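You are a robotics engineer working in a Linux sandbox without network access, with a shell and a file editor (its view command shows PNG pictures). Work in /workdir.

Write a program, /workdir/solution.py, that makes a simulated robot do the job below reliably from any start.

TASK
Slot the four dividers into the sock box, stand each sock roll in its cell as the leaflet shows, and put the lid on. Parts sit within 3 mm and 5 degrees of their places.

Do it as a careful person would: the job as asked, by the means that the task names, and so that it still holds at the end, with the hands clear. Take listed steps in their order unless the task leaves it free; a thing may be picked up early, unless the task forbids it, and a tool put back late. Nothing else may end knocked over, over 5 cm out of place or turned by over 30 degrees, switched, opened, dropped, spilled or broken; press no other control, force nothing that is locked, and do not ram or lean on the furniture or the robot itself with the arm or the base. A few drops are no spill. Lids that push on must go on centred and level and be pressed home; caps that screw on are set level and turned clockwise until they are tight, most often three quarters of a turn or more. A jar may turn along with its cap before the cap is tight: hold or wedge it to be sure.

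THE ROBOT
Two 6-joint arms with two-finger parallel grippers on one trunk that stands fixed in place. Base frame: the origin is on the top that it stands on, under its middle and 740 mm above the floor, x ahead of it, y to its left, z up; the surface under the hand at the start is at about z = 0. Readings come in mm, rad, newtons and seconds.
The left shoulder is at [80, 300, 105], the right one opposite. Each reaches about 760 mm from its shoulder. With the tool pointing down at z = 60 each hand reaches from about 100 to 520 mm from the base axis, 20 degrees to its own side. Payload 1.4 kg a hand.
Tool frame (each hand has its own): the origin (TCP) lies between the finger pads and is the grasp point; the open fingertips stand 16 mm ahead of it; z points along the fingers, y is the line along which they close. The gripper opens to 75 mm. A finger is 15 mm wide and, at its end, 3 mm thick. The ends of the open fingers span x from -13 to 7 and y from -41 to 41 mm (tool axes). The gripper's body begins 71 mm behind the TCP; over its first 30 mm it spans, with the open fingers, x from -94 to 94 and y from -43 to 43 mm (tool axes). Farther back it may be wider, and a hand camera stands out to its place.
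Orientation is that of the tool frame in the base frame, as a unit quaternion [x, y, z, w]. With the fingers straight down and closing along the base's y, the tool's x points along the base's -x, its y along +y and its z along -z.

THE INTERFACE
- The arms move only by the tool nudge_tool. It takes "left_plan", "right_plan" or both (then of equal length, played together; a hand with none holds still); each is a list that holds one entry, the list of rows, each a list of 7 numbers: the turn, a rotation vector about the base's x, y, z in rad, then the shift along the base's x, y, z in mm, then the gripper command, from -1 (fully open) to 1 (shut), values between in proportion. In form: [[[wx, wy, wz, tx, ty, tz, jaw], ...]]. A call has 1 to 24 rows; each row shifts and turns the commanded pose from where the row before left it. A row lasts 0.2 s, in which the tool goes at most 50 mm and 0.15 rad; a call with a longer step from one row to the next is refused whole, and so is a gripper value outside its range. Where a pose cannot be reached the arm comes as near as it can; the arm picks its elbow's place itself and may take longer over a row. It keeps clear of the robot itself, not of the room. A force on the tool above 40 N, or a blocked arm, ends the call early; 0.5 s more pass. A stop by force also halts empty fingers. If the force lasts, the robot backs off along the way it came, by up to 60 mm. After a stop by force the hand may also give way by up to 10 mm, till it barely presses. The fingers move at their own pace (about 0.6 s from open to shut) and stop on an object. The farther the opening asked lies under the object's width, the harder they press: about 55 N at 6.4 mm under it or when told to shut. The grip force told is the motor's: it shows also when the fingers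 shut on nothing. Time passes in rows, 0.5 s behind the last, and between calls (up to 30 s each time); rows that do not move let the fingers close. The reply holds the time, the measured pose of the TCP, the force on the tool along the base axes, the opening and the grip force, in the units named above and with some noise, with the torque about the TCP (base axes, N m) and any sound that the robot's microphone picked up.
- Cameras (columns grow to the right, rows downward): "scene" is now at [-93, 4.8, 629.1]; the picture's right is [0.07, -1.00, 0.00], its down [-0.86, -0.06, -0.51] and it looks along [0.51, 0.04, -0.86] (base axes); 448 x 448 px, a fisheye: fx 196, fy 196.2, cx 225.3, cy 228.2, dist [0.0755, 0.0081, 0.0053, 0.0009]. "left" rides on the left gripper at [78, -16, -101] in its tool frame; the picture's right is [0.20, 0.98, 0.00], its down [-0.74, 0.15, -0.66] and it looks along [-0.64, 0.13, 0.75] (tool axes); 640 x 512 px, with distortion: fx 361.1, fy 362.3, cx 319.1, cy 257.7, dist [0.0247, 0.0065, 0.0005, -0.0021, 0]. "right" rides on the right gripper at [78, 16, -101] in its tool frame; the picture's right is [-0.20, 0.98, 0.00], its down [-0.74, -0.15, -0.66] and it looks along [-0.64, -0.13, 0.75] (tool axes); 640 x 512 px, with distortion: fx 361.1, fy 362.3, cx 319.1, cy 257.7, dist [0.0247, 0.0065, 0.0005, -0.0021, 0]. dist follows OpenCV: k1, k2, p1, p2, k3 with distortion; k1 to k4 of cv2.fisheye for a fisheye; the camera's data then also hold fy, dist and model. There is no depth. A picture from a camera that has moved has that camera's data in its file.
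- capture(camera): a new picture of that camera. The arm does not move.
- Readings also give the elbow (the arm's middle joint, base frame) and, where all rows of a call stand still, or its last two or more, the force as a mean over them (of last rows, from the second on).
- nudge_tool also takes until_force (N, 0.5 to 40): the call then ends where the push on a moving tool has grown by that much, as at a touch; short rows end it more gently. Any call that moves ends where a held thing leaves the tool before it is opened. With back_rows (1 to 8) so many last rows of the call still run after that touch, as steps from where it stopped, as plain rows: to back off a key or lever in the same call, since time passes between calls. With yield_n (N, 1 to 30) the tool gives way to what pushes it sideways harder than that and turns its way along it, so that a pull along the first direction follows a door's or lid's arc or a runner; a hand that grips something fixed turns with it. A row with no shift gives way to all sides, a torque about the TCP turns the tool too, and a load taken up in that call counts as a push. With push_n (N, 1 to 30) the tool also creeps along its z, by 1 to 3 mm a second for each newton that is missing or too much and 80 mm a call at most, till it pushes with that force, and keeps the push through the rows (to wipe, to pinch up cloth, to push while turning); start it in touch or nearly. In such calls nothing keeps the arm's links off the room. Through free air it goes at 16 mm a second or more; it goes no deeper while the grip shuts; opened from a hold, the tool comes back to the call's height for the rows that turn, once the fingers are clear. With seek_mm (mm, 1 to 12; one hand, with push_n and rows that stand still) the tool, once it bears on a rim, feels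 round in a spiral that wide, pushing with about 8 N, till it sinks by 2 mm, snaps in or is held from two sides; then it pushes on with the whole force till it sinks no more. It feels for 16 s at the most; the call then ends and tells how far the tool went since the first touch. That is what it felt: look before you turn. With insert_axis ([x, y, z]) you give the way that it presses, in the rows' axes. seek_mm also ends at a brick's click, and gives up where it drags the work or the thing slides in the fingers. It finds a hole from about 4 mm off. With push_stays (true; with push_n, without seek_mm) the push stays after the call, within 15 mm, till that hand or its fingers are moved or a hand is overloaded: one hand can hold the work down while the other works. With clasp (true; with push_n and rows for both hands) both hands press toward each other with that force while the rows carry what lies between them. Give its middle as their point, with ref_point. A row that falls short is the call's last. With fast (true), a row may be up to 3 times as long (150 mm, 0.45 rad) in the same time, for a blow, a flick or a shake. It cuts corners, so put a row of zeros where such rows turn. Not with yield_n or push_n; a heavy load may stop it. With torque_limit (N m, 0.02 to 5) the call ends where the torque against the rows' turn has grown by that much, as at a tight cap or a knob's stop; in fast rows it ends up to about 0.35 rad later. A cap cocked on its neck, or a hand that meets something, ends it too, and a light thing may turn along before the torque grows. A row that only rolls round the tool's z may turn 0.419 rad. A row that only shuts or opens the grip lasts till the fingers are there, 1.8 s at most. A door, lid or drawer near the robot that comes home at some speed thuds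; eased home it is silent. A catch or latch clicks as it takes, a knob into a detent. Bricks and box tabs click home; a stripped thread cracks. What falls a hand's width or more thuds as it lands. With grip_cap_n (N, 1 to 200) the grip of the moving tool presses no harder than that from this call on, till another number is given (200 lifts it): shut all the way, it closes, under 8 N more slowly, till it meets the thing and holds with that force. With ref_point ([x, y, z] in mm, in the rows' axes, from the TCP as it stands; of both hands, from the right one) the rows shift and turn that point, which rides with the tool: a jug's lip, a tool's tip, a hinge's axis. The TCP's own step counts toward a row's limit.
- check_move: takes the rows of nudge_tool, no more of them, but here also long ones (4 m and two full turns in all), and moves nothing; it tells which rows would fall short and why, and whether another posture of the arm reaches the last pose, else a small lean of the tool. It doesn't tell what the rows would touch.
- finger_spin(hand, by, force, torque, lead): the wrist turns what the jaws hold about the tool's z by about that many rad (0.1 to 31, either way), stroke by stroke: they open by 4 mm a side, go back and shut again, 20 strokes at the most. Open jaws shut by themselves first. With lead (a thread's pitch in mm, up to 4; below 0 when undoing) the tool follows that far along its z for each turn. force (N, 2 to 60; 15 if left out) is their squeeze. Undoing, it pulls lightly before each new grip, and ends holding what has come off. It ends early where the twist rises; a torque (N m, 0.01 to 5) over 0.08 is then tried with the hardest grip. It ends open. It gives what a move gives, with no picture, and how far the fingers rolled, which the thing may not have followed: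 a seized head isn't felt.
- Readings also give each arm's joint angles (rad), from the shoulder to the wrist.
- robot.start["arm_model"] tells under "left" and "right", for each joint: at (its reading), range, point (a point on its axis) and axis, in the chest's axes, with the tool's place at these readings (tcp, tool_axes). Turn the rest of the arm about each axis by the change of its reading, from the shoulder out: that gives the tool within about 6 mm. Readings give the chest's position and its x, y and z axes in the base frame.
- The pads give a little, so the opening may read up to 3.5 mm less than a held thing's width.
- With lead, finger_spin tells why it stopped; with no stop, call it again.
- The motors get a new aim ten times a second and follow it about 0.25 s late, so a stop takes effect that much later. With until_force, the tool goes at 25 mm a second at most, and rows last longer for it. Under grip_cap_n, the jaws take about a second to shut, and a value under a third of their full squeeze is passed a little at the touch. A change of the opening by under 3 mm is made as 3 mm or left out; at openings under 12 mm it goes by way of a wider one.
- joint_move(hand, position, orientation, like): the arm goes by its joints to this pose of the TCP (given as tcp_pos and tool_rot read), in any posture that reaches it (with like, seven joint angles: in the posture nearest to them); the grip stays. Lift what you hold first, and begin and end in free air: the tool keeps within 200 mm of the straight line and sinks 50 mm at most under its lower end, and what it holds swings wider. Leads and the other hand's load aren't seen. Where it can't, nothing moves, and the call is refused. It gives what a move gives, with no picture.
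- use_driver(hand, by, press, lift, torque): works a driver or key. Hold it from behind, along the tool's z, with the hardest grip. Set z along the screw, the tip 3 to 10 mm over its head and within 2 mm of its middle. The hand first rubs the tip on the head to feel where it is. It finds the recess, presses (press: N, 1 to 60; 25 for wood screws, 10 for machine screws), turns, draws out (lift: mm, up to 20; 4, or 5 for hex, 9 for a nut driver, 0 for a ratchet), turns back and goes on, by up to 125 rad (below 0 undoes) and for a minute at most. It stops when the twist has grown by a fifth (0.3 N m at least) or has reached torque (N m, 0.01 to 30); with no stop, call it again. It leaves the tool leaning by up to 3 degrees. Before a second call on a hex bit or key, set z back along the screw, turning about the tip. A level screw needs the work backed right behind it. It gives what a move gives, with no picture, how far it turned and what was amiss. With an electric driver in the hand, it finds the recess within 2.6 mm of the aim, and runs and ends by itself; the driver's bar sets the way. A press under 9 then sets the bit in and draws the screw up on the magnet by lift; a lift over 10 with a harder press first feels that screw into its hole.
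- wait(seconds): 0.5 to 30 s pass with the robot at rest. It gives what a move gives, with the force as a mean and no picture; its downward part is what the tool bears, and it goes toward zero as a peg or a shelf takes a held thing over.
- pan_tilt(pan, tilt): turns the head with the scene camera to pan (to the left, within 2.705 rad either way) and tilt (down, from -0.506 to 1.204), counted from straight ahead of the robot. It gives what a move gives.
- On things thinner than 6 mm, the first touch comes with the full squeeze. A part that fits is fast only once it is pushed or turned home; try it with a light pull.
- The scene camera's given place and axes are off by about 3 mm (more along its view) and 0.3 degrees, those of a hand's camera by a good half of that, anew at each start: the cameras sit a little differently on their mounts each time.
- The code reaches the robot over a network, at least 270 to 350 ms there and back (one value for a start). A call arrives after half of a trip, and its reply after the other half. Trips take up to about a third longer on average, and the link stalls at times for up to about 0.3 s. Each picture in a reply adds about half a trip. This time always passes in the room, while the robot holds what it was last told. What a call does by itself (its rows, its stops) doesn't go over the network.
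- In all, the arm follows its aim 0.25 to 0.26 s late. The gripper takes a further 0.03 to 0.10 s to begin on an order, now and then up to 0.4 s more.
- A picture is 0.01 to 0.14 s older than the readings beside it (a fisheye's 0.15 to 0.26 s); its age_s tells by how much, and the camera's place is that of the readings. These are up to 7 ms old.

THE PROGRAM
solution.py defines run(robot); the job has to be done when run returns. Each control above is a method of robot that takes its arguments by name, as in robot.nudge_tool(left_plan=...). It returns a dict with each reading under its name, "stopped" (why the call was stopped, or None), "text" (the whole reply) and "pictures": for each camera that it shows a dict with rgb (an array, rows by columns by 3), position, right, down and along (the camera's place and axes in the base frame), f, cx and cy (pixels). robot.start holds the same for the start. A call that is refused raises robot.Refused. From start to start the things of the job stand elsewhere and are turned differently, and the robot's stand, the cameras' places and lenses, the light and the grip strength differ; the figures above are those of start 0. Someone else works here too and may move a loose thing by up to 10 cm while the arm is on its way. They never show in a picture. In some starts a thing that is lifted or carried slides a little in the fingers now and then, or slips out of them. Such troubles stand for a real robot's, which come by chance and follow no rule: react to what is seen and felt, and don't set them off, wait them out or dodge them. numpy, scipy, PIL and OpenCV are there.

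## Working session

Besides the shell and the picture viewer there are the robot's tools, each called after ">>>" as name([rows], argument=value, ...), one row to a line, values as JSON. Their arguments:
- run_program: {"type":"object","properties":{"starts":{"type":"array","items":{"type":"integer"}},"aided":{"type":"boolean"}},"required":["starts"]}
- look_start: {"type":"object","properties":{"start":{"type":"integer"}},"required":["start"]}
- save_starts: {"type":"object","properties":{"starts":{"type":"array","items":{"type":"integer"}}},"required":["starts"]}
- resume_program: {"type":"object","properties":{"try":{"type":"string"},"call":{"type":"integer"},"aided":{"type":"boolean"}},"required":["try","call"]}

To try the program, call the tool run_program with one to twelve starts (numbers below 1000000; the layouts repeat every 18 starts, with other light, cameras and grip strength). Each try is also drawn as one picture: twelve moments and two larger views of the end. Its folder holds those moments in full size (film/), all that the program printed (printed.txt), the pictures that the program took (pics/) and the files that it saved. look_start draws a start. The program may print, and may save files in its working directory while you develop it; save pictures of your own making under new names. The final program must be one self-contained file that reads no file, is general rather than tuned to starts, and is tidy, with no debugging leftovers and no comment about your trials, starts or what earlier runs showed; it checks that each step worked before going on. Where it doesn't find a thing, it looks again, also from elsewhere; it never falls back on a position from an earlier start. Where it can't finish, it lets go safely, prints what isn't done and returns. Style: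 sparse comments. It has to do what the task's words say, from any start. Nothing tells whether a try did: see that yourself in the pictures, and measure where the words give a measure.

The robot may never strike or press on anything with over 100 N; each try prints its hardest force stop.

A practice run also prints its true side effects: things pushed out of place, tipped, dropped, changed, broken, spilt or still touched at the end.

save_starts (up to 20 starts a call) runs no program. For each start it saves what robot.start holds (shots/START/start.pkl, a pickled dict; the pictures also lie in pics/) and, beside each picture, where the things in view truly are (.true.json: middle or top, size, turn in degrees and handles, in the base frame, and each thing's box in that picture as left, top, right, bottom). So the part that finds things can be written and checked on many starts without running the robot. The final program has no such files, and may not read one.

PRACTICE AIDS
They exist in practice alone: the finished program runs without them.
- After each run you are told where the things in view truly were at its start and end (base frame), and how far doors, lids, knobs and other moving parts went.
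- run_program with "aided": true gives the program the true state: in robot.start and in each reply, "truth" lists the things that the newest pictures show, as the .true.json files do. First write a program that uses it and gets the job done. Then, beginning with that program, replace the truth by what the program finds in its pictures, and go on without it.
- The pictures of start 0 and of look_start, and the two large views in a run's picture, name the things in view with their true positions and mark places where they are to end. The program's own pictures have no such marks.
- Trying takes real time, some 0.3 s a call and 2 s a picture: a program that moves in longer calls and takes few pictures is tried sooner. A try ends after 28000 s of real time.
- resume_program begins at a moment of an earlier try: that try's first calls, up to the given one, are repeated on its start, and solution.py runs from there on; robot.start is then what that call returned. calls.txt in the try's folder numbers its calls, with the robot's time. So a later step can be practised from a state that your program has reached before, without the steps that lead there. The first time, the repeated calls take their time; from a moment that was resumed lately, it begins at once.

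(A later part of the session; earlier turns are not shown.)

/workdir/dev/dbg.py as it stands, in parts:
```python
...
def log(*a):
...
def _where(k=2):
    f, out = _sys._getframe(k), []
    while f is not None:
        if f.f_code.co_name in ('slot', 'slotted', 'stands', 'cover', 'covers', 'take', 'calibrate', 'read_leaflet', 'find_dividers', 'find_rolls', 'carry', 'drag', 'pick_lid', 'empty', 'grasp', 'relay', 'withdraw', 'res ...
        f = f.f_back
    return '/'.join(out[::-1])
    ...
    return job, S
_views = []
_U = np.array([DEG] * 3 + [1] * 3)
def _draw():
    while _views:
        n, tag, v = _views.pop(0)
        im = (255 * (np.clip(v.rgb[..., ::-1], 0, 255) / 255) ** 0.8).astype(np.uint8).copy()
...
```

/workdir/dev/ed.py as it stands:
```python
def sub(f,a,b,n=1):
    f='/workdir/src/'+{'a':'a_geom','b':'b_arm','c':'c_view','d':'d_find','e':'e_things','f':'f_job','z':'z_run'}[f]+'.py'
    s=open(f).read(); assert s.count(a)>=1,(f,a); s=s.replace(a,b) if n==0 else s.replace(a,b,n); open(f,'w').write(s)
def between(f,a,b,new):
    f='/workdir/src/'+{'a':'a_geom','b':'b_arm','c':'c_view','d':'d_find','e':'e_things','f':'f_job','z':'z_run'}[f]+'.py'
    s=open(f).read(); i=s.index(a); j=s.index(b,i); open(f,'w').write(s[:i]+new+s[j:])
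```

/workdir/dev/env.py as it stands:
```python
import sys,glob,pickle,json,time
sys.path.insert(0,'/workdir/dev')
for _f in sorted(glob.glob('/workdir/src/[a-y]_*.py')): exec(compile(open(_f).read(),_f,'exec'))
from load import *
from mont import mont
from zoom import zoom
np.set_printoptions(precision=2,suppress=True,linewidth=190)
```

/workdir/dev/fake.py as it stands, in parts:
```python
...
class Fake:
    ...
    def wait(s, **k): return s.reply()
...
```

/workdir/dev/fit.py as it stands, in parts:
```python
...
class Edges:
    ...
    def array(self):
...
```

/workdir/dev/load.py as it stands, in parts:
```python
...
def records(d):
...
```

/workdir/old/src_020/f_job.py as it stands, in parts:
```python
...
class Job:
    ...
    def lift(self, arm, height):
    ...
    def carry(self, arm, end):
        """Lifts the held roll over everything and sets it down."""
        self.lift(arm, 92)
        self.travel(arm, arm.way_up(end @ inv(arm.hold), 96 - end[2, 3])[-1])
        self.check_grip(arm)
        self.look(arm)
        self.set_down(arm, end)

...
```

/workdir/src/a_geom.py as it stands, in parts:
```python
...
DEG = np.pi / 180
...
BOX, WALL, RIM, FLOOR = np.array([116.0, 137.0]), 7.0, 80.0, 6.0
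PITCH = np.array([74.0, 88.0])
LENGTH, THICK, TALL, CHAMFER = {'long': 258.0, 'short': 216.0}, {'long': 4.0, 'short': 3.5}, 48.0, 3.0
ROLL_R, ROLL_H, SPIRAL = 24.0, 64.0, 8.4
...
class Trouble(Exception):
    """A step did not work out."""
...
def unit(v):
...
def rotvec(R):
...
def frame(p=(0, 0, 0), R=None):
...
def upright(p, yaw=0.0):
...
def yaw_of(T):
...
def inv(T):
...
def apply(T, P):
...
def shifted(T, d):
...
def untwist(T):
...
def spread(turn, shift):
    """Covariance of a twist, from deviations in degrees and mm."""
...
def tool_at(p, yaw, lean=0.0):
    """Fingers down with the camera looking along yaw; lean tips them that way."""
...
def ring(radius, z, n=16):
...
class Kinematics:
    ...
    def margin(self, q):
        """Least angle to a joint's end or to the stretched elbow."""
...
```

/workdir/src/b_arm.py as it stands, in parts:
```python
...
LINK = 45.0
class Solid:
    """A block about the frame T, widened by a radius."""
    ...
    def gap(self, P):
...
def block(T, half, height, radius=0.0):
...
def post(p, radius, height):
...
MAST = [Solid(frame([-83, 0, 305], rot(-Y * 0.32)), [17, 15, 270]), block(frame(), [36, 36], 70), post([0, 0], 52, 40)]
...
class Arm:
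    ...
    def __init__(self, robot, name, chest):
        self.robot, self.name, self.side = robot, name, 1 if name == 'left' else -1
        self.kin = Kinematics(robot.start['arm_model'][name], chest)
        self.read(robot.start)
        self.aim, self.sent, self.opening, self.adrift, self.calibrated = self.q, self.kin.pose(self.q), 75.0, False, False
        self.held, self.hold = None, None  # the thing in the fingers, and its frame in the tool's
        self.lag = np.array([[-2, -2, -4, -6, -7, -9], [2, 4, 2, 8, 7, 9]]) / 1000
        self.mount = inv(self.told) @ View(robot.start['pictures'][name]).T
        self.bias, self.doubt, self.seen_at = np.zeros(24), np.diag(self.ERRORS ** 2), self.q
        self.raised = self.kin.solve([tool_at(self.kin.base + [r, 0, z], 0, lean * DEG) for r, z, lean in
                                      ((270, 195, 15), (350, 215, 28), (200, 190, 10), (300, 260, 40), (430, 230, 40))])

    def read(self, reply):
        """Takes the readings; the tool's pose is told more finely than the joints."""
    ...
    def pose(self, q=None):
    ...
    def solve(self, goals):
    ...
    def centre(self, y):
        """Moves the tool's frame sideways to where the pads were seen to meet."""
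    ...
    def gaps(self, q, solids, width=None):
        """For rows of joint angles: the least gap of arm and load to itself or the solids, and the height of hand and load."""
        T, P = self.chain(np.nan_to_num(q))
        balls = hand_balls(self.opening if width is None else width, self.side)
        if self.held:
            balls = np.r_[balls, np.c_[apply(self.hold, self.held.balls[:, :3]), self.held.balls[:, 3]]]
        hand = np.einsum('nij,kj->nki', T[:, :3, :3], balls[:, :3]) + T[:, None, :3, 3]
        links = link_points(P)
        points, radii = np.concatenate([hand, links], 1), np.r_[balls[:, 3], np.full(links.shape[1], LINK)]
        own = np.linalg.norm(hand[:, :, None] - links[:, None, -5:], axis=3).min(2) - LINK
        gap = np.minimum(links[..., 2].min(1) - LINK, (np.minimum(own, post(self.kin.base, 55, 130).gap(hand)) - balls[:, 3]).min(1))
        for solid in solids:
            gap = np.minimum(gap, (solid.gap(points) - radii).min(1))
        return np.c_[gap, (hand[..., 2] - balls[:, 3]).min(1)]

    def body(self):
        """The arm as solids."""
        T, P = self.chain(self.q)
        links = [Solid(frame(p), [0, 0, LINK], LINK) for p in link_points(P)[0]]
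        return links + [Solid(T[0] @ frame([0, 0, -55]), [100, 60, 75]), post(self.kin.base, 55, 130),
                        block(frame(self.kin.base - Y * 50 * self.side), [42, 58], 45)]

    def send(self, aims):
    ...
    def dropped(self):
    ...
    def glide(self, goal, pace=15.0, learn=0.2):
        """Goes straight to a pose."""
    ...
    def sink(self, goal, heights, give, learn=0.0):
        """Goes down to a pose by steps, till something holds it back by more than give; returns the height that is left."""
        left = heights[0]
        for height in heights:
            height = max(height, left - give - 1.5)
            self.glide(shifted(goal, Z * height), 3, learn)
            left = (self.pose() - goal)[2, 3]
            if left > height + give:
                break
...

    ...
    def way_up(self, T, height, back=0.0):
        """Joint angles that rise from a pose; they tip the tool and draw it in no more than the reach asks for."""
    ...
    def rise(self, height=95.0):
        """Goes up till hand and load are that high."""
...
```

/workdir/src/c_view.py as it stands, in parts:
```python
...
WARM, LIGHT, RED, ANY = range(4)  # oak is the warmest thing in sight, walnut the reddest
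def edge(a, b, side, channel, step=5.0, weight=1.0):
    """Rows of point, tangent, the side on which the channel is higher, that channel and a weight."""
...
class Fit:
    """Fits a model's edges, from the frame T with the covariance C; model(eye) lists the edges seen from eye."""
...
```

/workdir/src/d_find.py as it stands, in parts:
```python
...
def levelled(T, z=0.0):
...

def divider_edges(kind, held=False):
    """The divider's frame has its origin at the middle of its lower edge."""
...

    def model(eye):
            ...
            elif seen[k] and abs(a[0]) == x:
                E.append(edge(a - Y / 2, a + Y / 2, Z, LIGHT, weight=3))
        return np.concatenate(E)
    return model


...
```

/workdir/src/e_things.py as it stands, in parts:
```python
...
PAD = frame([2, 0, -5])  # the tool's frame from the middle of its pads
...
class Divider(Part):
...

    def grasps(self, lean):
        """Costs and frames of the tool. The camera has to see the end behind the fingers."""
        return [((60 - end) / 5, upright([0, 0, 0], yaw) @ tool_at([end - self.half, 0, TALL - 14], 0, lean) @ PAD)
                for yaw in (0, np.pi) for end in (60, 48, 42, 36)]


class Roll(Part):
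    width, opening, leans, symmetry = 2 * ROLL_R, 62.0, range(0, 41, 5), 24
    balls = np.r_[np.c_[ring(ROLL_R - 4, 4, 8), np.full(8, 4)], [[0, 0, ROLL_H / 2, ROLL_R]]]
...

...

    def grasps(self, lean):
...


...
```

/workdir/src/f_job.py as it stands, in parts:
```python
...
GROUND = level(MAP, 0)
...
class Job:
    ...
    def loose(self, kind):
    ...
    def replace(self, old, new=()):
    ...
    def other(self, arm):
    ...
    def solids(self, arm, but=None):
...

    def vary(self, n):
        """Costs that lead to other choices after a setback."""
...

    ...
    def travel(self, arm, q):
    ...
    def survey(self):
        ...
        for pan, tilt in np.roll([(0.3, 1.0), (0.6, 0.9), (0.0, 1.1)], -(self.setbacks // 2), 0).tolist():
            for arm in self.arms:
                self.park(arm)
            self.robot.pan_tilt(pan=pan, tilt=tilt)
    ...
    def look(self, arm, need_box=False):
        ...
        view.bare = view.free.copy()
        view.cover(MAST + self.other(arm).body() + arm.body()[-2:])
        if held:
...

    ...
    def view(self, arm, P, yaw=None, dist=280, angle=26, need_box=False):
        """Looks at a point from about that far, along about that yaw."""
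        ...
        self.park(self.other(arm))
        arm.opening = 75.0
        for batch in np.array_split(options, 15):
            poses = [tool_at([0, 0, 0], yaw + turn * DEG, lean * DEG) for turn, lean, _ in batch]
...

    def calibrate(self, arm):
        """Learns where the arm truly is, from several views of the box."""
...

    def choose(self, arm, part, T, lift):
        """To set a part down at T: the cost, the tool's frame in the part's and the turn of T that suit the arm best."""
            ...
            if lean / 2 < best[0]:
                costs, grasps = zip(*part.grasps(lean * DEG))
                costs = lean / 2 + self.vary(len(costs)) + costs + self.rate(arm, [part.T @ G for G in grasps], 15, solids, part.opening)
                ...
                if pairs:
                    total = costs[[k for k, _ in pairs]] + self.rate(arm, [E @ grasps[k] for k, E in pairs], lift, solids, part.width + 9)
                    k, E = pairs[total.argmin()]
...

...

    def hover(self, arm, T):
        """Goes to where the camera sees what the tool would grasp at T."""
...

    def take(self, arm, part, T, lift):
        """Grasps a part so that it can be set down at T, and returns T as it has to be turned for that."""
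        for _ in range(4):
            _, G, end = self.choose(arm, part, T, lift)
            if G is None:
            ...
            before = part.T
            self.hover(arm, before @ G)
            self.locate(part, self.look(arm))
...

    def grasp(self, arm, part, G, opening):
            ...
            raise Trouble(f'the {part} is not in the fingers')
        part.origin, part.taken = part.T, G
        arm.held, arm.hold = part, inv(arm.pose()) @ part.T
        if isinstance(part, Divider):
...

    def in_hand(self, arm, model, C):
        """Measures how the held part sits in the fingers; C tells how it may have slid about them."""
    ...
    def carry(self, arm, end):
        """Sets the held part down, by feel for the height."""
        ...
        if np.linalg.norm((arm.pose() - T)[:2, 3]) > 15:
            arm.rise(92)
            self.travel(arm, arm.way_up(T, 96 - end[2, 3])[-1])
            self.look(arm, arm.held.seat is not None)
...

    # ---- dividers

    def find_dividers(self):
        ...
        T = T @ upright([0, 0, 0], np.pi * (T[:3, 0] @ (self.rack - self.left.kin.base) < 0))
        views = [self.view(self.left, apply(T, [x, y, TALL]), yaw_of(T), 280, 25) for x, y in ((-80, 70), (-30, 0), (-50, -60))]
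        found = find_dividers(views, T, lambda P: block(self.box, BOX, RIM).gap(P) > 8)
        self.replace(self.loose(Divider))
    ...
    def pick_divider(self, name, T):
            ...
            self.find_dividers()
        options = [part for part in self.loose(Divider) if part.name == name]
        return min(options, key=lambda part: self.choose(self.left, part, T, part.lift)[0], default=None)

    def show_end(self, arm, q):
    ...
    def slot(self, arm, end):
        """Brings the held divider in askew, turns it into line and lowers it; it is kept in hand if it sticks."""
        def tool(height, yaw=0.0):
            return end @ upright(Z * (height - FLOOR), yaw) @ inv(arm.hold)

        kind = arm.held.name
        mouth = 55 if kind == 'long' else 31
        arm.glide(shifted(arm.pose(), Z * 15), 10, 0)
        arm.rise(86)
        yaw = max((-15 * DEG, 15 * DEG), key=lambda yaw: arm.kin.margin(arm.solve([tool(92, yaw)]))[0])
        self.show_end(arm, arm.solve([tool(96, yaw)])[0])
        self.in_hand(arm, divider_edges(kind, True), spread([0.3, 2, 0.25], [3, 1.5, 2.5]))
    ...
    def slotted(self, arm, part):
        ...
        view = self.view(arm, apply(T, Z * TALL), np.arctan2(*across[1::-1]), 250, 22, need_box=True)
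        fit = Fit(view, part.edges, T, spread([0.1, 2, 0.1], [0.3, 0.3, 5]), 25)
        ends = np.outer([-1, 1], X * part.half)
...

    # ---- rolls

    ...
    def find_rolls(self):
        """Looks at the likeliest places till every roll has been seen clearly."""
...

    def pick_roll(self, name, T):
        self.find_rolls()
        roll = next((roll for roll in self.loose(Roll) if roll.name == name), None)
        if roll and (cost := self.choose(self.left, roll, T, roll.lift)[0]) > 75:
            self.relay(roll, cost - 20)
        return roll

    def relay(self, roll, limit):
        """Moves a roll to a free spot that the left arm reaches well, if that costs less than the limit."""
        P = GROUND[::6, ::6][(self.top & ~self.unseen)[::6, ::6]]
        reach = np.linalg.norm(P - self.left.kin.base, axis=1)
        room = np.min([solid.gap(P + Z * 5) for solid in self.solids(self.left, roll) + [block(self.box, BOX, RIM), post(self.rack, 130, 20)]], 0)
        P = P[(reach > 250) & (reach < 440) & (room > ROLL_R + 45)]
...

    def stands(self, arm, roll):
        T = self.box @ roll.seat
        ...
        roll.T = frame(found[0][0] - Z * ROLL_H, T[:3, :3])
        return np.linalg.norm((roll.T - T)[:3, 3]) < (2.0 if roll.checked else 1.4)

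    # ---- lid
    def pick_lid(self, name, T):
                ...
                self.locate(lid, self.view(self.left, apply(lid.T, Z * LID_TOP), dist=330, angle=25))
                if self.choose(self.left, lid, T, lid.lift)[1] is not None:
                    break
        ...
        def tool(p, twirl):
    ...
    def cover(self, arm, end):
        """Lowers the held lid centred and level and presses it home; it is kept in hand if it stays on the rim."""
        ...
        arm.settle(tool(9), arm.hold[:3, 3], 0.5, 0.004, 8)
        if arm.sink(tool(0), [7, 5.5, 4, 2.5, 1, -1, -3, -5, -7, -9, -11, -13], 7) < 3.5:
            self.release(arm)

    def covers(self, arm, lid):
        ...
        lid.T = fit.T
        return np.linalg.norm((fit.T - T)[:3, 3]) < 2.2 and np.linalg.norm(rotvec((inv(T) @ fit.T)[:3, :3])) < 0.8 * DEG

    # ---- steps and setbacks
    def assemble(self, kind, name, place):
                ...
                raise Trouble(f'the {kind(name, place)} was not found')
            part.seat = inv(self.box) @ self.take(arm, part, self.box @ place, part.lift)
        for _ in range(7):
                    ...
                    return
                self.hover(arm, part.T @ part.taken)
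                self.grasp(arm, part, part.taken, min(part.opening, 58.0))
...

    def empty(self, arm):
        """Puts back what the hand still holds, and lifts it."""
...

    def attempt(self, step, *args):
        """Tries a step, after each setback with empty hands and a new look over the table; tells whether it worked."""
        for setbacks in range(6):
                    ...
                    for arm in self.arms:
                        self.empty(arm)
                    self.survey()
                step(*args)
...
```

```bash
cd /workdir && cat dev/t34.py; grep -h "CHECK .* roll" runs/022_start36/log.txt | cut -c1-80 | head -40; awk '/CHECKPOINT.*step 10 /,/CHECKPOINT.*step 11 /' runs/022_start36/log.txt | cut -c1-200 | grep -v "glide\|fit" | head -60
```

```text
exec(open('/workdir/dev/env.py').read())
d=sys.argv[1]; lo,hi=int(sys.argv[2]),int(sys.argv[3]); key=sys.argv[4]
for n,name,kw,r in records(d):
    if lo<=n<=hi and 'truth' in r:
        print(n,name[:5],'tcp',np.round(r.get('left_tcp_pos',[0]),0),'w',r.get('left_width'),'F',r.get('left_wrist_force'),[(t['centre'],t['yaw'],t['tilt'],t['foot_top_z']) for t in r['truth'] if key in t['name']])
CHECK 269 black roll True [-0.7  1.   0. ] [0. 0. 0.]
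CHECK 298 grey roll False [-0.8  2.   0. ] [0. 0. 0.]
CHECK 316 grey roll True [-0.2  0.9  0. ] [0. 0. 0.]
CHECK 342 white roll False [ 2.1 -0.7  0. ] [0. 0. 0.]
CHECK 366 white roll True [-0.2  0.2  0. ] [0. 0. 0.]
CHECK 390 blue roll False [-1.3  1.9  0. ] [0. 0. 0.]
CHECK 407 blue roll False [-0.8  1.4  0. ] [0. 0. 0.]
CHECK 425 blue roll False [-0.7  1.5  0. ] [0. 0. 0.]
CHECK 444 blue roll False [-0.7  1.3  0. ] [0. 0. 0.]
CHECK 461 blue roll True [-0.6  1.2  0. ] [0. 0. 0.]
CHECK 495 green roll False [-0.2  1.5  0. ] [0. 0. 0.]
CHECK 517 green roll True [1.  0.6 0. ] [0. 0. 0.]
CHECK 539 teal roll True [0.4 0.3 0. ] [0. 0. 0.]
CHECK 563 red roll False [-1.1  2.   0. ] [0. 0. 0.]
CHECK 585 red roll False [-1.2  1.5  0. ] [0. 0. 0.]
CHECK 602 red roll False [0.4 1.8 0. ] [0. 0. 0.]
CHECK 619 red roll False [-0.8  1.5  0. ] [0. 0. 0.]
CHECK 638 red roll False [-1.1  1.6  0. ] [0. 0. 0.]
CHECK 662 red roll False [-1.5  1.6  0. ] [0. 0. 0.]
CHECK 681 red roll True [-0.2  0.9  0. ] [0. 0. 0.]
CHECK 753 yellow roll True [0.1 1.3 0. ] [0. 0. 0.]
CHECK 813 pink roll False [2.3 1.3 0. ] [0. 0. 0.]
CHECK 831 pink roll False [0.3 1.9 0. ] [0. 0. 0.]
CHECK 854 pink roll False [0.8 2.  0. ] [0. 0. 0.]
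CHECK 872 pink roll True [0.3 1.1 0. ] [0. 0. 0.]
CHECK 874 black roll True [-0.6  1.1  0. ] [0. 0. 0.]
CHECK 876 grey roll True [-0.1  0.8  0. ] [0. 0. 0.]
CHECK 878 white roll True [-0.2 -0.   0. ] [0. 0. 0.]
CHECK 880 blue roll True [-0.6  1.3  0. ] [0. 0. 0.]
CHECK 882 green roll True [0.7 0.7 0. ] [0. 0. 0.]
CHECK 884 teal roll True [0.3 0.1 0. ] [0. 0. 0.]
CHECK 886 red roll True [-0.4  1.   0. ] [0. 0. 0.]
CHECK 888 yellow roll True [0.2 1.4 0. ] [0. 0. 0.]
CHECK 890 pink roll True [0.4 1.  0. ] [0. 0. 0.]
CHECKPOINT call 539 step 10 cpu 26
     choose left red roll [332.1 -11.    0. ] cost 46 [-1.8  3.1 53. ] (yaw -60 lean 20) (yaw 15 lean 20) t 0.2
     choose left red roll [332.1 -11.    0. ] cost 46 [-1.8  3.1 53. ] (yaw -60 lean 20) (yaw 15 lean 20) t 0.2
541 left  take:1196                      box -- hits   0 share 0.00 strain  0.0 moved [0.6 0.7 0.2] tcp [318.7  14.  114.5] w 74.7 rolls 3
     settle take:1198/grasp:1206 calls 0 from [-0.2  0.4  0.   0.6  0.5  0.8] to [-0.2  0.4  0.   0.6  0.5  0.8] F [-4.8  6.8 -2.2]
     settle take:1198/grasp:1208 calls 1 from [ 0.1  0.2 -0.1  0.8 -0.1  1. ] to [ 0.1  0.1 -0.1  0.   0.1  0.3] F [ 0.7 -0.6  2.8]
551 left  carry:1241                     box ok hits  82 share 0.95 strain  0.5 moved [-0.1 -0.4 -0.1] tcp [249.6 368.4 150.2] w 46.5 rolls 2
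     sink carry:1244 left -0.1 F [ 0.6  1.3 11. ]
     settle carry:1245 calls 3 from [-0.1 -0.   0.  -0.6  0.1 -1.4] to [-0.  -0.4 -0.  -0.2  0.2 -0.3] F [-3.3 -0.7 -3. ]
563 left  stands:1363                    box ok hits 187 share 1.00 strain  1.6 moved [-0.6  0.4  0.2] tcp [236.9 326.4 170.8] w 74.4 rolls 2
CHECK 563 red roll False [-1.1  2.   0. ] [0. 0. 0.]
     settle grasp:1206 calls 0 from [-0.   0.2 -0.1  0.2 -0.3  0.1] to [-0.   0.2 -0.1  0.2 -0.3  0.1] F [-0.1  0.7  3.1]
     settle grasp:1208 calls 3 from [-0.  -0.3 -0.3 -0.8  0.3  0.8] to [-0.  -0.3 -0.3 -0.7  0.1  0.3] F [2.2 1.9 4.2]
     sink carry:1244 left -0.5 F [ 1.   0.3 10.3]
     settle carry:1245 calls 3 from [-0.1  0.2  0.  -0.5  0.  -1.4] to [-0.1 -0.2  0.1  0.2 -0.  -0.1] F [-3.  -0.1 -3.3]
585 left  stands:1363                    box ok hits 187 share 1.00 strain  2.9 moved [0.5 0.2 0.3] tcp [238.2 326.  170.6] w 75.0 rolls 2
CHECK 585 red roll False [-1.2  1.5  0. ] [0. 0. 0.]
     settle grasp:1206 calls 0 from [-0.1  0.2  0.   0.7 -0.1 -0.1] to [-0.1  0.2  0.   0.7 -0.1 -0.1] F [-0.2  0.5  2.6]
     settle grasp:1208 calls 0 from [-0.1 -0.1 -0.2 -0.4  0.3  0.2] to [-0.1 -0.1 -0.2 -0.4  0.3  0.2] F [ 0.1 -0.2  3.8]
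     sink carry:1244 left -0.7 F [ 0.1  0.2 10.4]
     settle carry:1245 calls 1 from [-0.1  0.  -0.   0.3 -0.  -1.7] to [-0.   0.1 -0.1  0.3 -0.1 -0.1] F [-3.1 -0.2 -3.2]
602 left  stands:1363                    box ok hits 187 share 1.00 strain  0.5 moved [-0.1 -0.1 -0. ] tcp [237.3 326.1 170. ] w 75.0 rolls 2
CHECK 602 red roll False [0.4 1.8 0. ] [0. 0. 0.]
     settle grasp:1206 calls 0 from [ 0.   0.3 -0.1  0.5 -0.2 -0.3] to [ 0.   0.3 -0.1  0.5 -0.2 -0.3] F [-1.   1.6  3.5]
     settle grasp:1208 calls 0 from [-0.  -0.2  0.  -0.2 -0.1  0.1] to [-0.  -0.2  0.  -0.2 -0.1  0.1] F [ 1.3 -0.4  4.9]
     sink carry:1244 left -0.5 F [ 1.3  0.  12.4]
     settle carry:1245 calls 1 from [ 0.  -0.  -0.   0.  -0.2 -1.6] to [ 0.1  0.2 -0.2 -0.   0.2  0.1] F [ 0.4  0.7 -2.5]
619 left  stands:1363                    box ok hits 187 share 1.00 strain  1.2 moved [-0.2 -0.  -0.1] tcp [237.4 325.6 170.9] w 75.0 rolls 2
CHECK 619 red roll False [-0.8  1.5  0. ] [0. 0. 0.]
     settle grasp:1206 calls 0 from [-0.1  0.2  0.1  0.7 -0.  -0. ] to [-0.1  0.2  0.1  0.7 -0.  -0. ] F [-0.1  0.5  3.1]
     settle grasp:1208 calls 0 from [-0.   0.1 -0.1 -0.4  0.   0.4] to [-0.   0.1 -0.1 -0.4  0.   0.4] F [-0.2 -1.6  4.8]
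     sink carry:1244 left -0.7 F [-0.1  1.  13.7]
     settle carry:1245 calls 3 from [ 0.   0.3  0.1 -0.8 -0.6 -1.3] to [-0.1 -0.3  0.1 -0.   0.  -0.2] F [-3.3 -1.3 -3.4]
638 left  stands:1363                    box ok hits 188 share 1.00 strain  0.7 moved [ 0.1 -0.1 -0. ] tcp [237.2 325.9 170.3] w 75.0 rolls 2
CHECK 638 red roll False [-1.1  1.6  0. ] [0. 0. 0.]
     settle grasp:1206 calls 0 from [-0.1  0.2 -0.1  0.3 -0.3 -0.3] to [-0.1  0.2 -0.1  0.3 -0.3 -0.3] F [-0.6  0.3  3.3]
     settle grasp:1208 calls 5 from [-0.2 -0.3 -0.2 -1.3  0.   0.5] to [-0.1  0.2 -0.1  1.1 -0.1  0. ] F [-0.8 -1.  -2.1]
     sink carry:1244 left -0.9 F [-1.9 -0.2 16.9]
     settle carry:1245 calls 3 from [ 0.2 -0.2 -0.1 -1.1 -0.1 -1.2] to [-0.1 -0.1  0.4 -0.4 -0.4  0.1] F [-3.3 -1.6 -3.6]
662 left  stands:1363                    box ok hits 189 share 1.00 strain  0.3 moved [0.1 0.2 0. ] tcp [237.3 325.6 170.9] w 75.0 rolls 2
CHECK 662 red roll False [-1.5  1.6  0. ] [0. 0. 0.]
     settle grasp:1206 calls 0 from [-0.   0.2 -0.1 -0.1 -0.7 -0.4] to [-0.   0.2 -0.1 -0.1 -0.7 -0.4] F [-0.8  1.6  2.6]
     settle grasp:1208 calls 2 from [ 0.  -0.5 -0.1 -1.1 -0.7  0.4] to [-0.  -0.2  0.1 -0.6  0.2 -0.2] F [3.2 0.1 3.8]
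     sink carry:1244 left -0.7 F [ 1.   0.1 14.1]
     settle carry:1245 calls 1 from [-0.   0.3 -0.1 -0.  -0.1 -1.6] to [-0.3 -0.1  0.1  0.   0.1  0.2] F [-3.1 -2.2 -4.6]
681 left  stands:1363                    box ok hits 188 share 1.00 strain  0.5 moved [-0.3  0.  -0. ] tcp [237.6 325.8 170.4] w 75.0 rolls 2
CHECK 681 red roll True [-0.2  0.9  0. ] [0. 0. 0.]
CHECKPOINT call 681 step 11 cpu 29
```

```bash
cd /workdir && cat > dev/t57.py <<'E'
exec(open('/workdir/dev/off.py').read())
import re
np.set_printoptions(precision=1)
allr=[]
for d in sys.argv[1:]:
    R={n:(name,kw,r) for n,name,kw,r in records(d) if name!='note'}
    t=open(d+'/log.txt').read(); rows=[]; seen=set(); ok=set()
    for m in re.finditer(r'CHECK (\d+) (\w+) roll (\w+) \[([^\]]*)\]',t):
        n=int(m.group(1)); name=m.group(2); e=np.array(m.group(4).split(),float)[:2]
        if name in ok: continue
        if m.group(3)=='True': ok.add(name)
        tr=R[n][2].get('truth') or []
        roll=[x for x in tr if x['name']==name+' sock roll']; box=[x for x in R[0][2]['truth'] if x['name']=='sock box']
        k=n
        while k>0 and not (R[k][0]=='nudge_tool' and R[k][2].get('left_width',99)<50): k-=1
        Rt=Rot.from_quat(R[k][2]['left_tool_rot']).as_matrix(); y=unit(Rt[:2,1]); x=np.array([-y[1],y[0]])
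        te=np.full(2,np.nan)
        if roll and box:
            B=upright([*box[0]['centre'][:2],0],(box[0]['yaw']+90)*DEG); p=apply(inv(B),[*roll[0]['centre'][:2],0])[:2]
            te=B[:2,:2]@(p-np.round(p/PITCH)*PITCH)
        rows.append([name not in seen,*e,*te,e@x,e@y,te@x,te@y]); seen.add(name)
    if not rows: continue
    v=np.array(rows,float); allr.append(v)
    print(d[-11:],len(v),'meas base',np.nanmean(v[:,1:3],0),'true base',np.nanmean(v[:,3:5],0),'| meas tool',np.nanmean(v[:,5:7],0),np.nanstd(v[:,5:7],0),'true tool',np.nanmean(v[:,7:9],0),np.nanstd(v[:,7:9],0))
v=np.concatenate(allr)
for f in (1,0):
    w=v[v[:,0]==f]; print('first' if f else 'again',len(w),'meas',np.percentile(np.hypot(w[:,1],w[:,2]),[50,75,90,97,100]),'true',np.nanpercentile(np.hypot(w[:,3],w[:,4]),[50,75,90,97,100]),'tool mean',np.nanmean(w[:,5:9],0),'sd',np.nanstd(w[:,5:9],0))
print('meas-true',np.nanmean(v[:,1:3]-v[:,3:5],0),np.nanstd(v[:,1:3]-v[:,3:5],0),np.nanpercentile(np.hypot(*(v[:,1:3]-v[:,3:5]).T),[50,90,99,100]))
E
python3 dev/t57.py runs/02[25]_start*
```

```text
022_start36 25 meas base [-0.2  1.3] true base [0.3 1.2] | meas tool [-0.2  1.4] [0.7 0.6] true tool [-0.6  1.3] [0.9 0.6]
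022_start37 17 meas base [0.4 0.5] true base [0.8 0.4] | meas tool [-0.4  0.7] [1.1 0.6] true tool [-0.7  0.8] [1.2 0.7]
022_start39 15 meas base [0.4 0.6] true base [1.1 0.5] | meas tool [-0.3  0.6] [1.  0.8] true tool [-0.9  0.7] [1.1 0.9]
022_start40 15 meas base [0.3 0.2] true base [0.3 0.3] | meas tool [-0.5  0.8] [1.9 0.6] true tool [-0.5  1. ] [2.  0.8]
022_start42 13 meas base [-0.3  0.3] true base [-0.1  0.2] | meas tool [0.4 0.6] [1.6 0.6] true tool [0.2 0.7] [1.9 0.7]
022_start46 14 meas base [0.  0.7] true base [0.4 0.6] | meas tool [-0.4  0.9] [1.1 0.9] true tool [-0.8  0.9] [1.3 0.9]
025_start43 17 meas base [0.3 1. ] true base [0.6 1.2] | meas tool [-0.5  0.9] [1.1 0.7] true tool [-0.8  1. ] [1.1 0.7]
025_start45 17 meas base [ 0.6 -0.1] true base [ 0.8 -0.2] | meas tool [-0.6 -0.1] [0.9 0.8] true tool [-0.8 -0. ] [0.9 0.8]
025_start47 12 meas base [0.  0.7] true base [0.3 0.4] | meas tool [-0.   0.6] [1.1 0.6] true tool [-0.3  0.3] [1.2 0.8]
025_start48 14 meas base [ 0.5 -0.2] true base [ 0.6 -0.2] | meas tool [-0.6 -0. ] [0.8 0.9] true tool [-0.8  0. ] [0.9 1. ]
025_start49 12 meas base [0.2 0.7] true base [0.3 0.8] | meas tool [-0.2  0.6] [0.8 0.6] true tool [-0.4  0.8] [0.9 0.7]
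025_start52 3 meas base [0.9 0.8] true base [0.4 0.8] | meas tool [-0.7  1. ] [0.8 0.6] true tool [-0.3  0.9] [1.  0.8]
025_start53 4 meas base [-0.2  0.3] true base [-0.2  0. ] | meas tool [-0.1  0.4] [0.8 0.8] true tool [0.1 0.4] [1.1 0.6]
025_start56 15 meas base [0.5 0.5] true base [0.9 0.6] | meas tool [-0.6  0.7] [0.9 0.5] true tool [-1.   0.8] [1.  0.6]
025_start57 12 meas base [0.1 0.2] true base [0.4 0. ] | meas tool [-0.2  0.5] [1.6 0.7] true tool [-0.4  0.6] [1.9 0.8]
025_start62 13 meas base [0.9 0. ] true base [ 1.2 -0.1] | meas tool [-1.   0.1] [1.3 0.7] true tool [-1.3  0.1] [1.5 0.9]
first 130 meas [1.4 2.  2.5 4.2 6.8] true [2.  2.2 2.9 4.2 6.4] tool mean [-0.5  0.7 -0.8  0.8] sd [1.4 0.7 1.6 0.8]
again 88 meas [0.9 1.6 1.9 2.  2.2] true [1.2 1.4 2.2 2.2 3.2] tool mean [-0.1  0.5 -0.4  0.5] sd [0.6 0.9 0.8 0.9]
meas-true [-0.3  0. ] [0.5 0.4] [0.6 1.1 1.4 1.6]
```

```bash
cd /workdir && cat dev/t54.py | head -20; python3 dev/t54.py runs/02[25]_start{36,40,46,56,57,62} 2>&1 | cut -c1-260 | head -40; grep -h "sink cover\|CHECK.*lid" runs/02[25]_start*/log.txt | cut -c1-120
```

```text
import sys,re,glob,numpy as np
sys.path.insert(0,'/workdir/dev')
from load import records
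for d in sys.argv[1:]:
    L=[l for l in open(d+'/log.txt') if 'glide' in l and ('cover:' in l or 'press' in l)]
    ns=[int(l.split()[1]) for l in L]
    if not ns: continue
    R={n:r for n,nm,kw,r in records(d) if nm!='note'}
    s=''
    for l,n in zip(L,ns):
        t=[t for t in R[n].get('truth') or [] if 'lid' in t['name']]
        z=t[0]['foot_top_z'] if t else None
        F=R[n]['left_wrist_force']
        if z and z[0]<81: s+=' %d-%d:%.0f'%(z[0],z[1],F[2])+('(%.0f)'%np.hypot(F[0],F[1]) if np.hypot(F[0],F[1])>9 else '')
    print(d[-2:],s)
36  80-117:-1 79-114:1 77-113:1 77-112:2 76-112:3 74-111:10 74-109:12 74-109:13 74-109:17 74-109:18(9) 74-109:22 74-109:28(14)
40  79-116:-3 78-115:2 77-113:2 76-113:3 74-114:7 74-114:10 74-113:14 74-113:18 74-113:18(13) 74-113:25(15) 74-113:30(22) 79-115:1 77-113:1 76-113:1 76-112:4 74-111:5 74-109:6(11) 74-109:13 74-109:14 74-109:16(10) 74-109:22(11) 74-109:30(16)
46  79-118:-3 78-116:1 78-114:-2 78-114:4 78-114:8 77-115:14 76-115:17(9) 76-115:18(16) 77-114:22(16) 78-114:25(18)
56  78-115:1 79-115:-3 74-114:13 74-114:2 74-114:15 74-114:6 74-114:22 74-113:26 74-113:27 74-113:33 74-113:39 74-113:16 78-115:2 79-116:6 76-114:3 76-114:4 74-114:11 74-114:15 74-114:21 74-114:19 74-113:23 74-113:26 74-113:27 74-113:36 80-115:-2 78-115:6 78-1
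57  80-116:0 79-115:-0 77-113:1 76-112:2 74-110:2 74-109:8 74-109:10 74-109:14 74-109:20 74-109:20 74-109:25
62  80-118:0 79-116:0 79-116:2 78-114:3 77-113:5 74-113:10 74-113:15 74-113:18 74-112:20 74-112:21 74-112:26
     sink cover:1423 left -5.0 F [-10.8   8.5  27.5]
CHECK 939 box lid True [ 0.4 -1.1 -0.1] [ 0.1  0.2 -0. ]
     sink cover:1423 left -3.6 F [-1.3  0.1 23.8]
CHECK 853 box lid True [-0.4 -1.1  0.1] [-0.1 -0.1 -0.5]
     sink cover:1423 left -5.7 F [-10.2  -2.2  27.4]
CHECK 881 box lid True [ 1.3 -0.2  0.2] [-0.2 -0.   0.4]
     sink cover:1423 left -3.4 F [-21.6  -0.1  29.5]
CHECK 717 box lid False [1.7 0.  1.5] [ 0.  -0.6 -0.2]
     sink cover:1423 left -5.0 F [-15.5  -0.2  29.5]
CHECK 758 box lid True [1.9 0.5 0.3] [-0.  -0.   0.2]
     sink cover:1423 left -5.2 F [-8.3  8.  23.1]
CHECK 757 box lid True [ 0.6 -0.6  0.2] [-0.2  0.   0.2]
     sink cover:1423 left -1.0 F [-17.2   5.   25.2]
CHECK 702 box lid True [ 0.5 -1.1  1.7] [-0.3 -0.3  0. ]
     sink cover:1427 left -5.3 F [-18.1   7.3  29.8]
CHECK 746 box lid True [1.  0.  0.2] [0.1 0.1 0.1]
     sink cover:1427 left -6.4 F [-5.6 -0.1 27.3]
CHECK 781 box lid True [ 1.  -0.5 -0. ] [ 0.1  0.1 -0.2]
     sink cover:1427 left -5.8 F [-3.9 -0.6 24.6]
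CHECK 614 box lid True [ 1.  -0.7 -0.1] [-0.1  0.1  0. ]
     sink cover:1427 left -5.7 F [-14.3   6.4  28.1]
CHECK 786 box lid True [ 0.7  0.4 -0.3] [-0.2  0.1 -0.1]
     sink cover:1427 left -3.2 F [-7.6 -8.9 19.9]
CHECK 652 box lid True [0.4 1.4 0.1] [ 0.2  0.  -0. ]
     sink cover:1427 left -4.5 F [-4.4 -1.2 36.3]
CHECK 809 box lid False [1.1 0.5 1.3] [ 0.7  0.3 -0.2]
     sink cover:1427 left -4.0 F [-7.6 -3.5 26.1]
CHECK 845 box lid True [ 1.1 -0.3 -0.1] [-0.   0.1 -0.3]
     sink cover:1427 left -6.3 F [-8.5 -0.6 25.2]
CHECK 707 box lid True [ 0.4 -0.  -0.2] [-0.2  0.1 -0.2]
     sink cover:1427 left -3.7 F [-7.7  3.9 25.5]
CHECK 661 box lid True [ 0.3 -0.3 -0. ] [ 0.   0.  -0.6]
```

```bash
cd /workdir && python3 - <<'E'
import glob,sys
exec(open('/workdir/dev/off.py').read())
for k in range(18):
    d=glob.glob('/workdir/runs/01[34]_start%d'%(18+k))[0]
    th=[r for r in records(d) if r[1]=='note'][-1][2]['things']
    f=lambda t:'(%d,%d,z%d,%d°)'%(*t['centre'][:2],t['foot_top_z'][0],t['yaw'])
    print(k,'box',*[f(t) for t in th if t['name']=='sock box'],'lid',*[f(t) for t in th if 'lid' in t['name']],'L',*[f(t) for t in th if 'long' in t['name']],'S',*[f(t) for t in th if 'short' in t['name']])
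E
```

```text
0 box (325,280,z0,-90°) lid (552,682,z0,-12°) L (343,561,z0,-97°) (308,587,z8,-90°) S (194,590,z8,-90°) (228,590,z8,-90°)
1 box (325,80,z0,-90°) lid (481,429,z0,-91°) L (324,433,z0,-89°) (296,390,z8,-90°) S (194,390,z8,-90°) (228,390,z8,-90°)
2 box (325,280,z0,-90°) lid (498,611,z0,85°) L (329,642,z0,-87°) (296,590,z8,-90°) S (194,590,z8,-90°) (228,590,z8,-90°)
3 box (325,180,z0,-90°) lid (568,528,z0,-112°) L (169,473,z0,-90°) (347,468,z0,-99°) S (194,490,z8,-90°) (228,490,z8,-90°)
4 box (325,280,z0,-90°) lid (550,676,z0,-71°) L (351,619,z0,-94°) (316,610,z0,-88°) S (194,590,z8,-90°) (228,590,z8,-90°)
5 box (325,180,z0,-90°) lid (556,549,z0,10°) L (132,479,z0,-103°) (373,509,z0,-86°) S (194,490,z8,-90°) (228,490,z8,-90°)
6 box (325,280,z0,-90°) lid (592,621,z0,-176°) L (169,593,z0,-90°) (351,567,z0,-95°) S (194,590,z8,-90°) (228,590,z8,-90°)
7 box (325,280,z0,-90°) lid (522,713,z0,158°) L (262,590,z8,-90°) (309,568,z8,-90°) S (194,590,z8,-90°) (228,590,z8,-90°)
8 box (325,180,z0,-90°) lid (550,552,z0,140°) L (338,477,z0,-84°) (296,490,z8,-90°) S (194,490,z8,-90°) (228,490,z8,-90°)
9 box (325,280,z0,-90°) lid (459,595,z0,-83°) L (157,593,z0,-84°) (296,589,z8,-90°) S (194,590,z8,-90°) (228,590,z8,-90°)
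10 box (325,280,z0,-90°) lid (536,694,z0,162°) L (330,601,z0,-84°) (296,590,z8,-90°) S (194,590,z8,-90°) (228,590,z8,-90°)
11 box (325,230,z0,-90°) lid (524,545,z0,85°) L (346,539,z0,-84°) (296,540,z8,-90°) S (194,540,z8,-90°) (228,540,z8,-90°)
12 box (325,180,z0,-90°) lid (590,507,z0,84°) L (262,490,z8,-90°) (157,491,z0,-92°) S (194,490,z8,-90°) (228,490,z8,-90°)
13 box (325,280,z0,-90°) lid (578,638,z0,-139°) L (138,542,z0,-95°) (334,623,z0,-84°) S (194,590,z8,-90°) (228,590,z8,-90°)
14 box (325,230,z0,-90°) lid (517,628,z0,34°) L (262,540,z8,-90°) (304,535,z8,-85°) S (194,540,z8,-90°) (228,540,z8,-90°)
15 box (325,80,z0,-90°) lid (527,430,z0,100°) L (157,405,z0,-86°) (336,369,z0,-91°) S (194,390,z8,-90°) (228,390,z8,-90°)
16 box (357,180,z0,-135°) lid (783,250,z0,-20°) L (532,444,z8,-135°) (613,428,z0,-119°) S (484,492,z8,-135°) (508,468,z8,-135°)
17 box (325,280,z0,-90°) lid (490,688,z0,-83°) L (262,580,z8,-90°) (327,594,z0,-91°) S (194,590,z8,-90°) (228,590,z8,-90°)
```

```bash
cd /workdir && cp -r src old/src_025 && python3 - <<'E'
exec(open('dev/ed.py').read())
# own foot
sub('b',"""        self.held, self.hold = None, None  # the thing in the fingers, and its frame in the tool's
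""","""        self.held, self.hold = None, None  # the thing in the fingers, and its frame in the tool's
        self.stand = [post(self.kin.base, 60, 130), block(frame(self.kin.base - Y * 50 * self.side), [42, 58], 45)]
""")
sub('b',"""        gap = np.minimum(links[..., 2].min(1) - LINK, (np.minimum(own, post(self.kin.base, 55, 130).gap(hand)) - balls[:, 3]).min(1))
""","""        gap = np.minimum(links[..., 2].min(1) - LINK, (np.min([own] + [solid.gap(hand) for solid in self.stand], 0) - balls[:, 3]).min(1))
""")
sub('b',"""        return links + [Solid(T[0] @ frame([0, 0, -55]), [100, 60, 75]), post(self.kin.base, 55, 130),
                        block(frame(self.kin.base - Y * 50 * self.side), [42, 58], 45)]
""","""        return links + self.stand + [Solid(T[0] @ frame([0, 0, -55]), [100, 60, 75])]
""")
sub('f',"view.cover(MAST + self.other(arm).body() + arm.body()[-2:])","view.cover(MAST + self.other(arm).body() + arm.stand)")
sub('b',"if left > height + give:","if left > height + give or self.force[2] > 25:")
# grasps
sub('e','''    def grasps(self, lean):
        """Costs and frames of the tool. The camera has to see the end behind the fingers."""
        return [((60 - end) / 5, upright([0, 0, 0], yaw) @ tool_at([end - self.half, 0, TALL - 14], 0, lean) @ PAD)
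                for yaw in (0, np.pi) for end in (60, 48, 42, 36)]
''','''    def grasps(self, lean, final):
        """Costs and frames of the tool. For the final move, the camera has to see the end behind the fingers."""
        ends = (60, 48, 42, 36) if final else self.half + np.array([0, -30, 30])
        return [(abs(end - ends[0]) / 5, upright([0, 0, 0], yaw) @ tool_at([end - self.half, 0, TALL - 14], 0, lean) @ PAD)
                for yaw in (0, np.pi) for end in ends]
''')
sub('e',"def grasps(self, lean):","def grasps(self, lean, final):",0)
sub('e',"62.0, range(0, 41, 5), 24","62.0, range(0, 56, 5), 24")
sub('f','''    def choose(self, arm, part, T, lift):''','''    def choose(self, arm, part, T, final=True):''')
sub('f',"part.grasps(lean * DEG))","part.grasps(lean * DEG, final))")
sub('f',"[E @ grasps[k] for k, E in pairs], lift, solids","[E @ grasps[k] for k, E in pairs], part.lift if final else 15, solids")
sub('f',"def take(self, arm, part, T, lift):","def take(self, arm, part, T, final=True):")
sub('f',"self.choose(arm, part, T, lift)","self.choose(arm, part, T, final)")
sub('f',"self.choose(self.left, lid, T, lid.lift)","self.choose(self.left, lid, T)")
sub('f',"self.take(arm, part, self.box @ place, part.lift)","self.take(arm, part, self.box @ place)")
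# hover
between('f','    def hover(self','    def take(self','''    def hover(self, arm, part, G):
        """Goes to where the camera sees what the tool would grasp."""
        arm.opening = min(part.opening + 35, 75.0)
        options = [arm.way_up(part.T @ G, 60, back)[-1] for back in (25, 12, 0, -15)]
        self.travel(arm, options[np.minimum(arm.gaps(options, self.solids(arm))[:, 0], 8).argmax()])

''')
sub('f',"self.hover(arm, before @ G)","self.hover(arm, part, G)")
sub('f',"self.hover(arm, part.T @ part.taken)","self.hover(arm, part, part.taken)")
sub('f',"""        arm.opening = 75.0
        for batch""","""        arm.opening = 0.0 if arm.held else 75.0
        for batch""")
sub('f',"""        part.origin, part.taken = part.T, G
""","""        if part.seat is None:
            part.origin, part.taken = part.T, G
""")
# dividers
sub('f',"""        views = [self.view(self.left, apply(T, [x, y, TALL]), yaw_of(T), 280, 25) for x, y in ((-80, 70), (-30, 0), (-50, -60))]
""","""        views = []
        for x, y in ((-80, 70), (-30, 0), (-50, -60)):
            with suppress(NoView):
                views.append(self.view(self.left, apply(T, [x, y, TALL]), yaw_of(T), 280, 25))
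""")
sub('f',"""        options = [part for part in self.loose(Divider) if part.name == name]
        return min(options, key=lambda part: self.choose(self.left, part, T, part.lift)[0], default=None)
""","""        part = min((part for part in self.loose(Divider) if part.name == name), key=lambda part: self.choose(self.left, part, T)[0], default=None)
        if part:
            spots = [part.T @ frame(X * d) for d in (70, -70)]
            self.relay(part, T, [S for S in spots if 220 < np.linalg.norm(S[:3, 3] - self.left.kin.base) < 560 and self.room(part, S) > 12])
        return part
""")
sub('f',"""        arm.glide(shifted(arm.pose(), Z * 15), 10, 0)
        arm.rise(86)
""","""        self.lift(arm, 86)
""")
between('f',"        fit = Fit(view, part.edges, T, spread([0.1, 2, 0.1]","    # ---- rolls",'''        fit = Fit(view, divider_edges(part.name, True, TALL), T, spread([0.1, 2, 0.1], [0.3, 0.3, 5]), 25)
        if fit.share < 0.55:
            raise Trouble(f'the {part} is not seen in its slot')
        part.T, ends = fit.T, np.outer([-1, 1], X * part.half)
        return np.abs(apply(fit.T, ends) - apply(T, ends)).max() < 4

''')
sub('d',"def divider_edges(kind, held=False):","def divider_edges(kind, held=False, above=-1.0):")
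sub('d',"""                E.append(edge(a - Y / 2, a + Y / 2, Z, LIGHT, weight=3))
        return np.concatenate(E)""","""                E.append(edge(a - Y / 2, a + Y / 2, Z, LIGHT, weight=3))
        E = np.concatenate(E)
        return E[E[:, 2] > above - 0.5]""")
# relay
between('f',"    def pick_roll(self","    def stands(self",'''    def pick_roll(self, name, T):
        self.find_rolls()
        for roll in self.loose(Roll):
            if roll.name == name:
                P = GROUND[::6, ::6][self.top[::6, ::6]]
                P = P[np.abs(np.linalg.norm(P - self.left.kin.base, axis=1) - 345) < 95]
                room = np.min([solid.gap(P + Z * 5) for solid in self.surroundings(roll) + [post(self.rack, 110, 20)]], 0) - ROLL_R
                cost = np.linalg.norm(P - roll.T[:3, 3], axis=1) + 20 * np.maximum(45 - room, 0)
                self.relay(roll, T, [frame(p) for p in P[room > 20][np.argsort(cost[room > 20])[:24:4]]])
                return roll

''')
sub('f','''    # ---- dividers
''','''    def relay(self, part, T, spots):
        """If the left arm has no good grasp for bringing a part to T, either arm first moves it to one of the spots."""
        limit = self.choose(self.left, part, T)[0]
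        if limit > 75:
            options = [(self.choose(arm, part, spot, False)[0], arm, spot) for arm in self.arms for spot in spots]
            cost, arm, spot = min(options, key=lambda option: option[0], default=(np.inf, None, None))
            if cost < limit - 20:
                self.calibrate(arm)
                self.carry(arm, self.take(arm, part, spot, False))

    # ---- dividers
''')
sub('f','''    def vary(self, n):''','''    def surroundings(self, part):
        return self.solids(self.left, part) + self.left.stand + [block(self.box, BOX, RIM)]

    def room(self, part, T):
        return min((solid.gap(apply(T, part.balls[:, :3])) - part.balls[:, 3]).min() for solid in self.surroundings(part))

    def vary(self, n):''')
sub('f',"""        return np.linalg.norm((roll.T - T)[:3, 3]) < (2.0 if roll.checked else 1.4)
""","""        if not roll.checked:
            arm.centre(0.4 * np.clip((roll.T - T)[:3, 3] @ (T @ roll.taken)[:3, 1], -2, 2))
        return np.linalg.norm((roll.T - T)[:3, 3]) < (2.1 if roll.checked else 1.6)
""")
# lift
sub('f','''    def in_hand(self''','''    def lift(self, arm, height=95.0):
        """Goes up. A divider is turned askew as soon as it can be, or it would jam between the walls."""
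        if isinstance(arm.held, Divider):
            T = arm.pose() @ arm.hold
            if block(self.box, BOX, RIM).gap(T[:3, 3]) < 0 and arm.held.seat is not None:
                for z in np.arange(T[2, 3] + 5, 64, 5):
                    arm.glide(levelled(T, z) @ inv(arm.hold), 4, 0)
                arm.glide(levelled(self.box @ arm.held.seat, 70) @ self.askew(arm) @ inv(arm.hold), 10, 0)
            arm.glide(shifted(arm.pose(), Z * 15), 10, 0)
        arm.rise(height)

    def askew(self, arm):
        options = [upright([0, 0, 0], yaw * DEG) for yaw in (-15, 15)]
        return max(options, key=lambda R: arm.kin.margin(arm.solve([levelled(self.box @ arm.held.seat, 92) @ R @ inv(arm.hold)]))[0])

    def in_hand(self''')
sub('f',"""        def tool(height, yaw=0.0):
            return end @ upright(Z * (height - FLOOR), yaw) @ inv(arm.hold)
""","""        def tool(height, turn=frame()):
            return levelled(end, height) @ turn @ inv(arm.hold)
""")
sub('f',"""        yaw = max((-15 * DEG, 15 * DEG), key=lambda yaw: arm.kin.margin(arm.solve([tool(92, yaw)]))[0])
""","""        askew = self.askew(arm)
""")
sub('f',", yaw)",", askew)",0) if False else None
s=open('src/f_job.py').read()
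for h in ('96','0','70'): s=s.replace('tool(%s, yaw)'%h,'tool(%s, askew)'%h)
open('src/f_job.py','w').write(s)
sub('f',"            arm.rise(92)\n","            self.lift(arm, 92)\n")
# lid
sub('f',"""        if arm.sink(tool(0), [7, 5.5, 4, 2.5, 1, -1, -3, -5, -7, -9, -11, -13], 7) < 3.5:
""","""        arm.sink(tool(0), [7, 5.5, 4, 2.5, 1], 7)
        for d in [*ring(3, 0, 6), X * 3]:
            arm.glide(shifted(tool(0), d), 3, 0)
        if arm.sink(tool(0), np.arange(-1, -14, -2), 7) < 3.5:
""")
sub('f',"""        return np.linalg.norm((fit.T - T)[:3, 3]) < 2.2 and np.linalg.norm(rotvec((inv(T) @ fit.T)[:3, :3])) < 0.8 * DEG
""","""        off = untwist(inv(T) @ fit.T)
        return np.linalg.norm(off[:3]) < 0.9 * DEG and np.linalg.norm(off[3:5]) < 2.5 and off[5] < 0.8
""")
# setbacks
between('f',"    def empty(self","    def attempt(self",'''    def recover(self, arm, keep):
        """Lifts the hand. What it holds is put back, unless it is on its way to the box and is to be kept."""
        arm.read(self.robot.wait(seconds=1))
        part = arm.held
        if arm.dropped():
            self.replace([part])
            arm.held = None
        self.lift(arm)
        if arm.held and (part.seat is None or not keep):
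            part.seat = None
            self.carry(arm, part.origin)

''')
sub('f',"with empty hands and a new look","with a new look")
sub('f',"""                    for arm in self.arms:
                        self.empty(arm)""","""                    for arm in self.arms:
                        self.recover(arm, setbacks < 3)""")
sub('f',"            self.empty(arm)\n","            self.recover(arm, False)\n")
E
sed -i "s/'empty', /'recover', 'lift', /" dev/dbg.py; grep -n "choose" dev/dbg.py | head -3; sed -n '/def slot(self/,/def slotted/p' src/f_job.py
```

```text
84:_choose = Job.choose
85:def _dbg_choose(self, arm, thing, *a, **k):
86:    t0 = _time.process_time(); r = _choose(self, arm, thing, *a, **k)
    def slot(self, arm, end):
        """Brings the held divider in askew, turns it into line and lowers it; it is kept in hand if it sticks."""
        def tool(height, turn=frame()):
            return levelled(end, height) @ turn @ inv(arm.hold)

        kind = arm.held.name
        mouth = 55 if kind == 'long' else 31
        self.lift(arm, 86)
        askew = self.askew(arm)
        self.show_end(arm, arm.solve([tool(96, askew)])[0])
        self.in_hand(arm, divider_edges(kind, True), spread([0.3, 2, 0.25], [3, 1.5, 2.5]))
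        arm.centre(apply(arm.hold, inv(arm.hold)[:3, 3] * [1, 0, 1])[1])
        self.travel(arm, arm.solve([tool(96, askew)])[0])
        self.look(arm, need_box=True)
        if arm.sink(tool(0, askew), [90, 85, 80, 75], 4, 0.4) > 79:
            return
        arm.glide(tool(70, askew), 10, 0)
        arm.glide(tool(70), 10, 0)
        arm.glide(tool(mouth + 12), 8, 0)
        self.look(arm, need_box=True)
        arm.sink(tool(mouth), [9, 6.5, 4, 2], 4, 0.4)
        if arm.sink(tool(mouth), [0, -2, -4, -7, -11, -16], 4) < -12 and arm.sink(tool(FLOOR), np.arange(mouth - 27, -16, -5), 6) < 6:
            self.release(arm)

    def slotted(self, arm, part):
```

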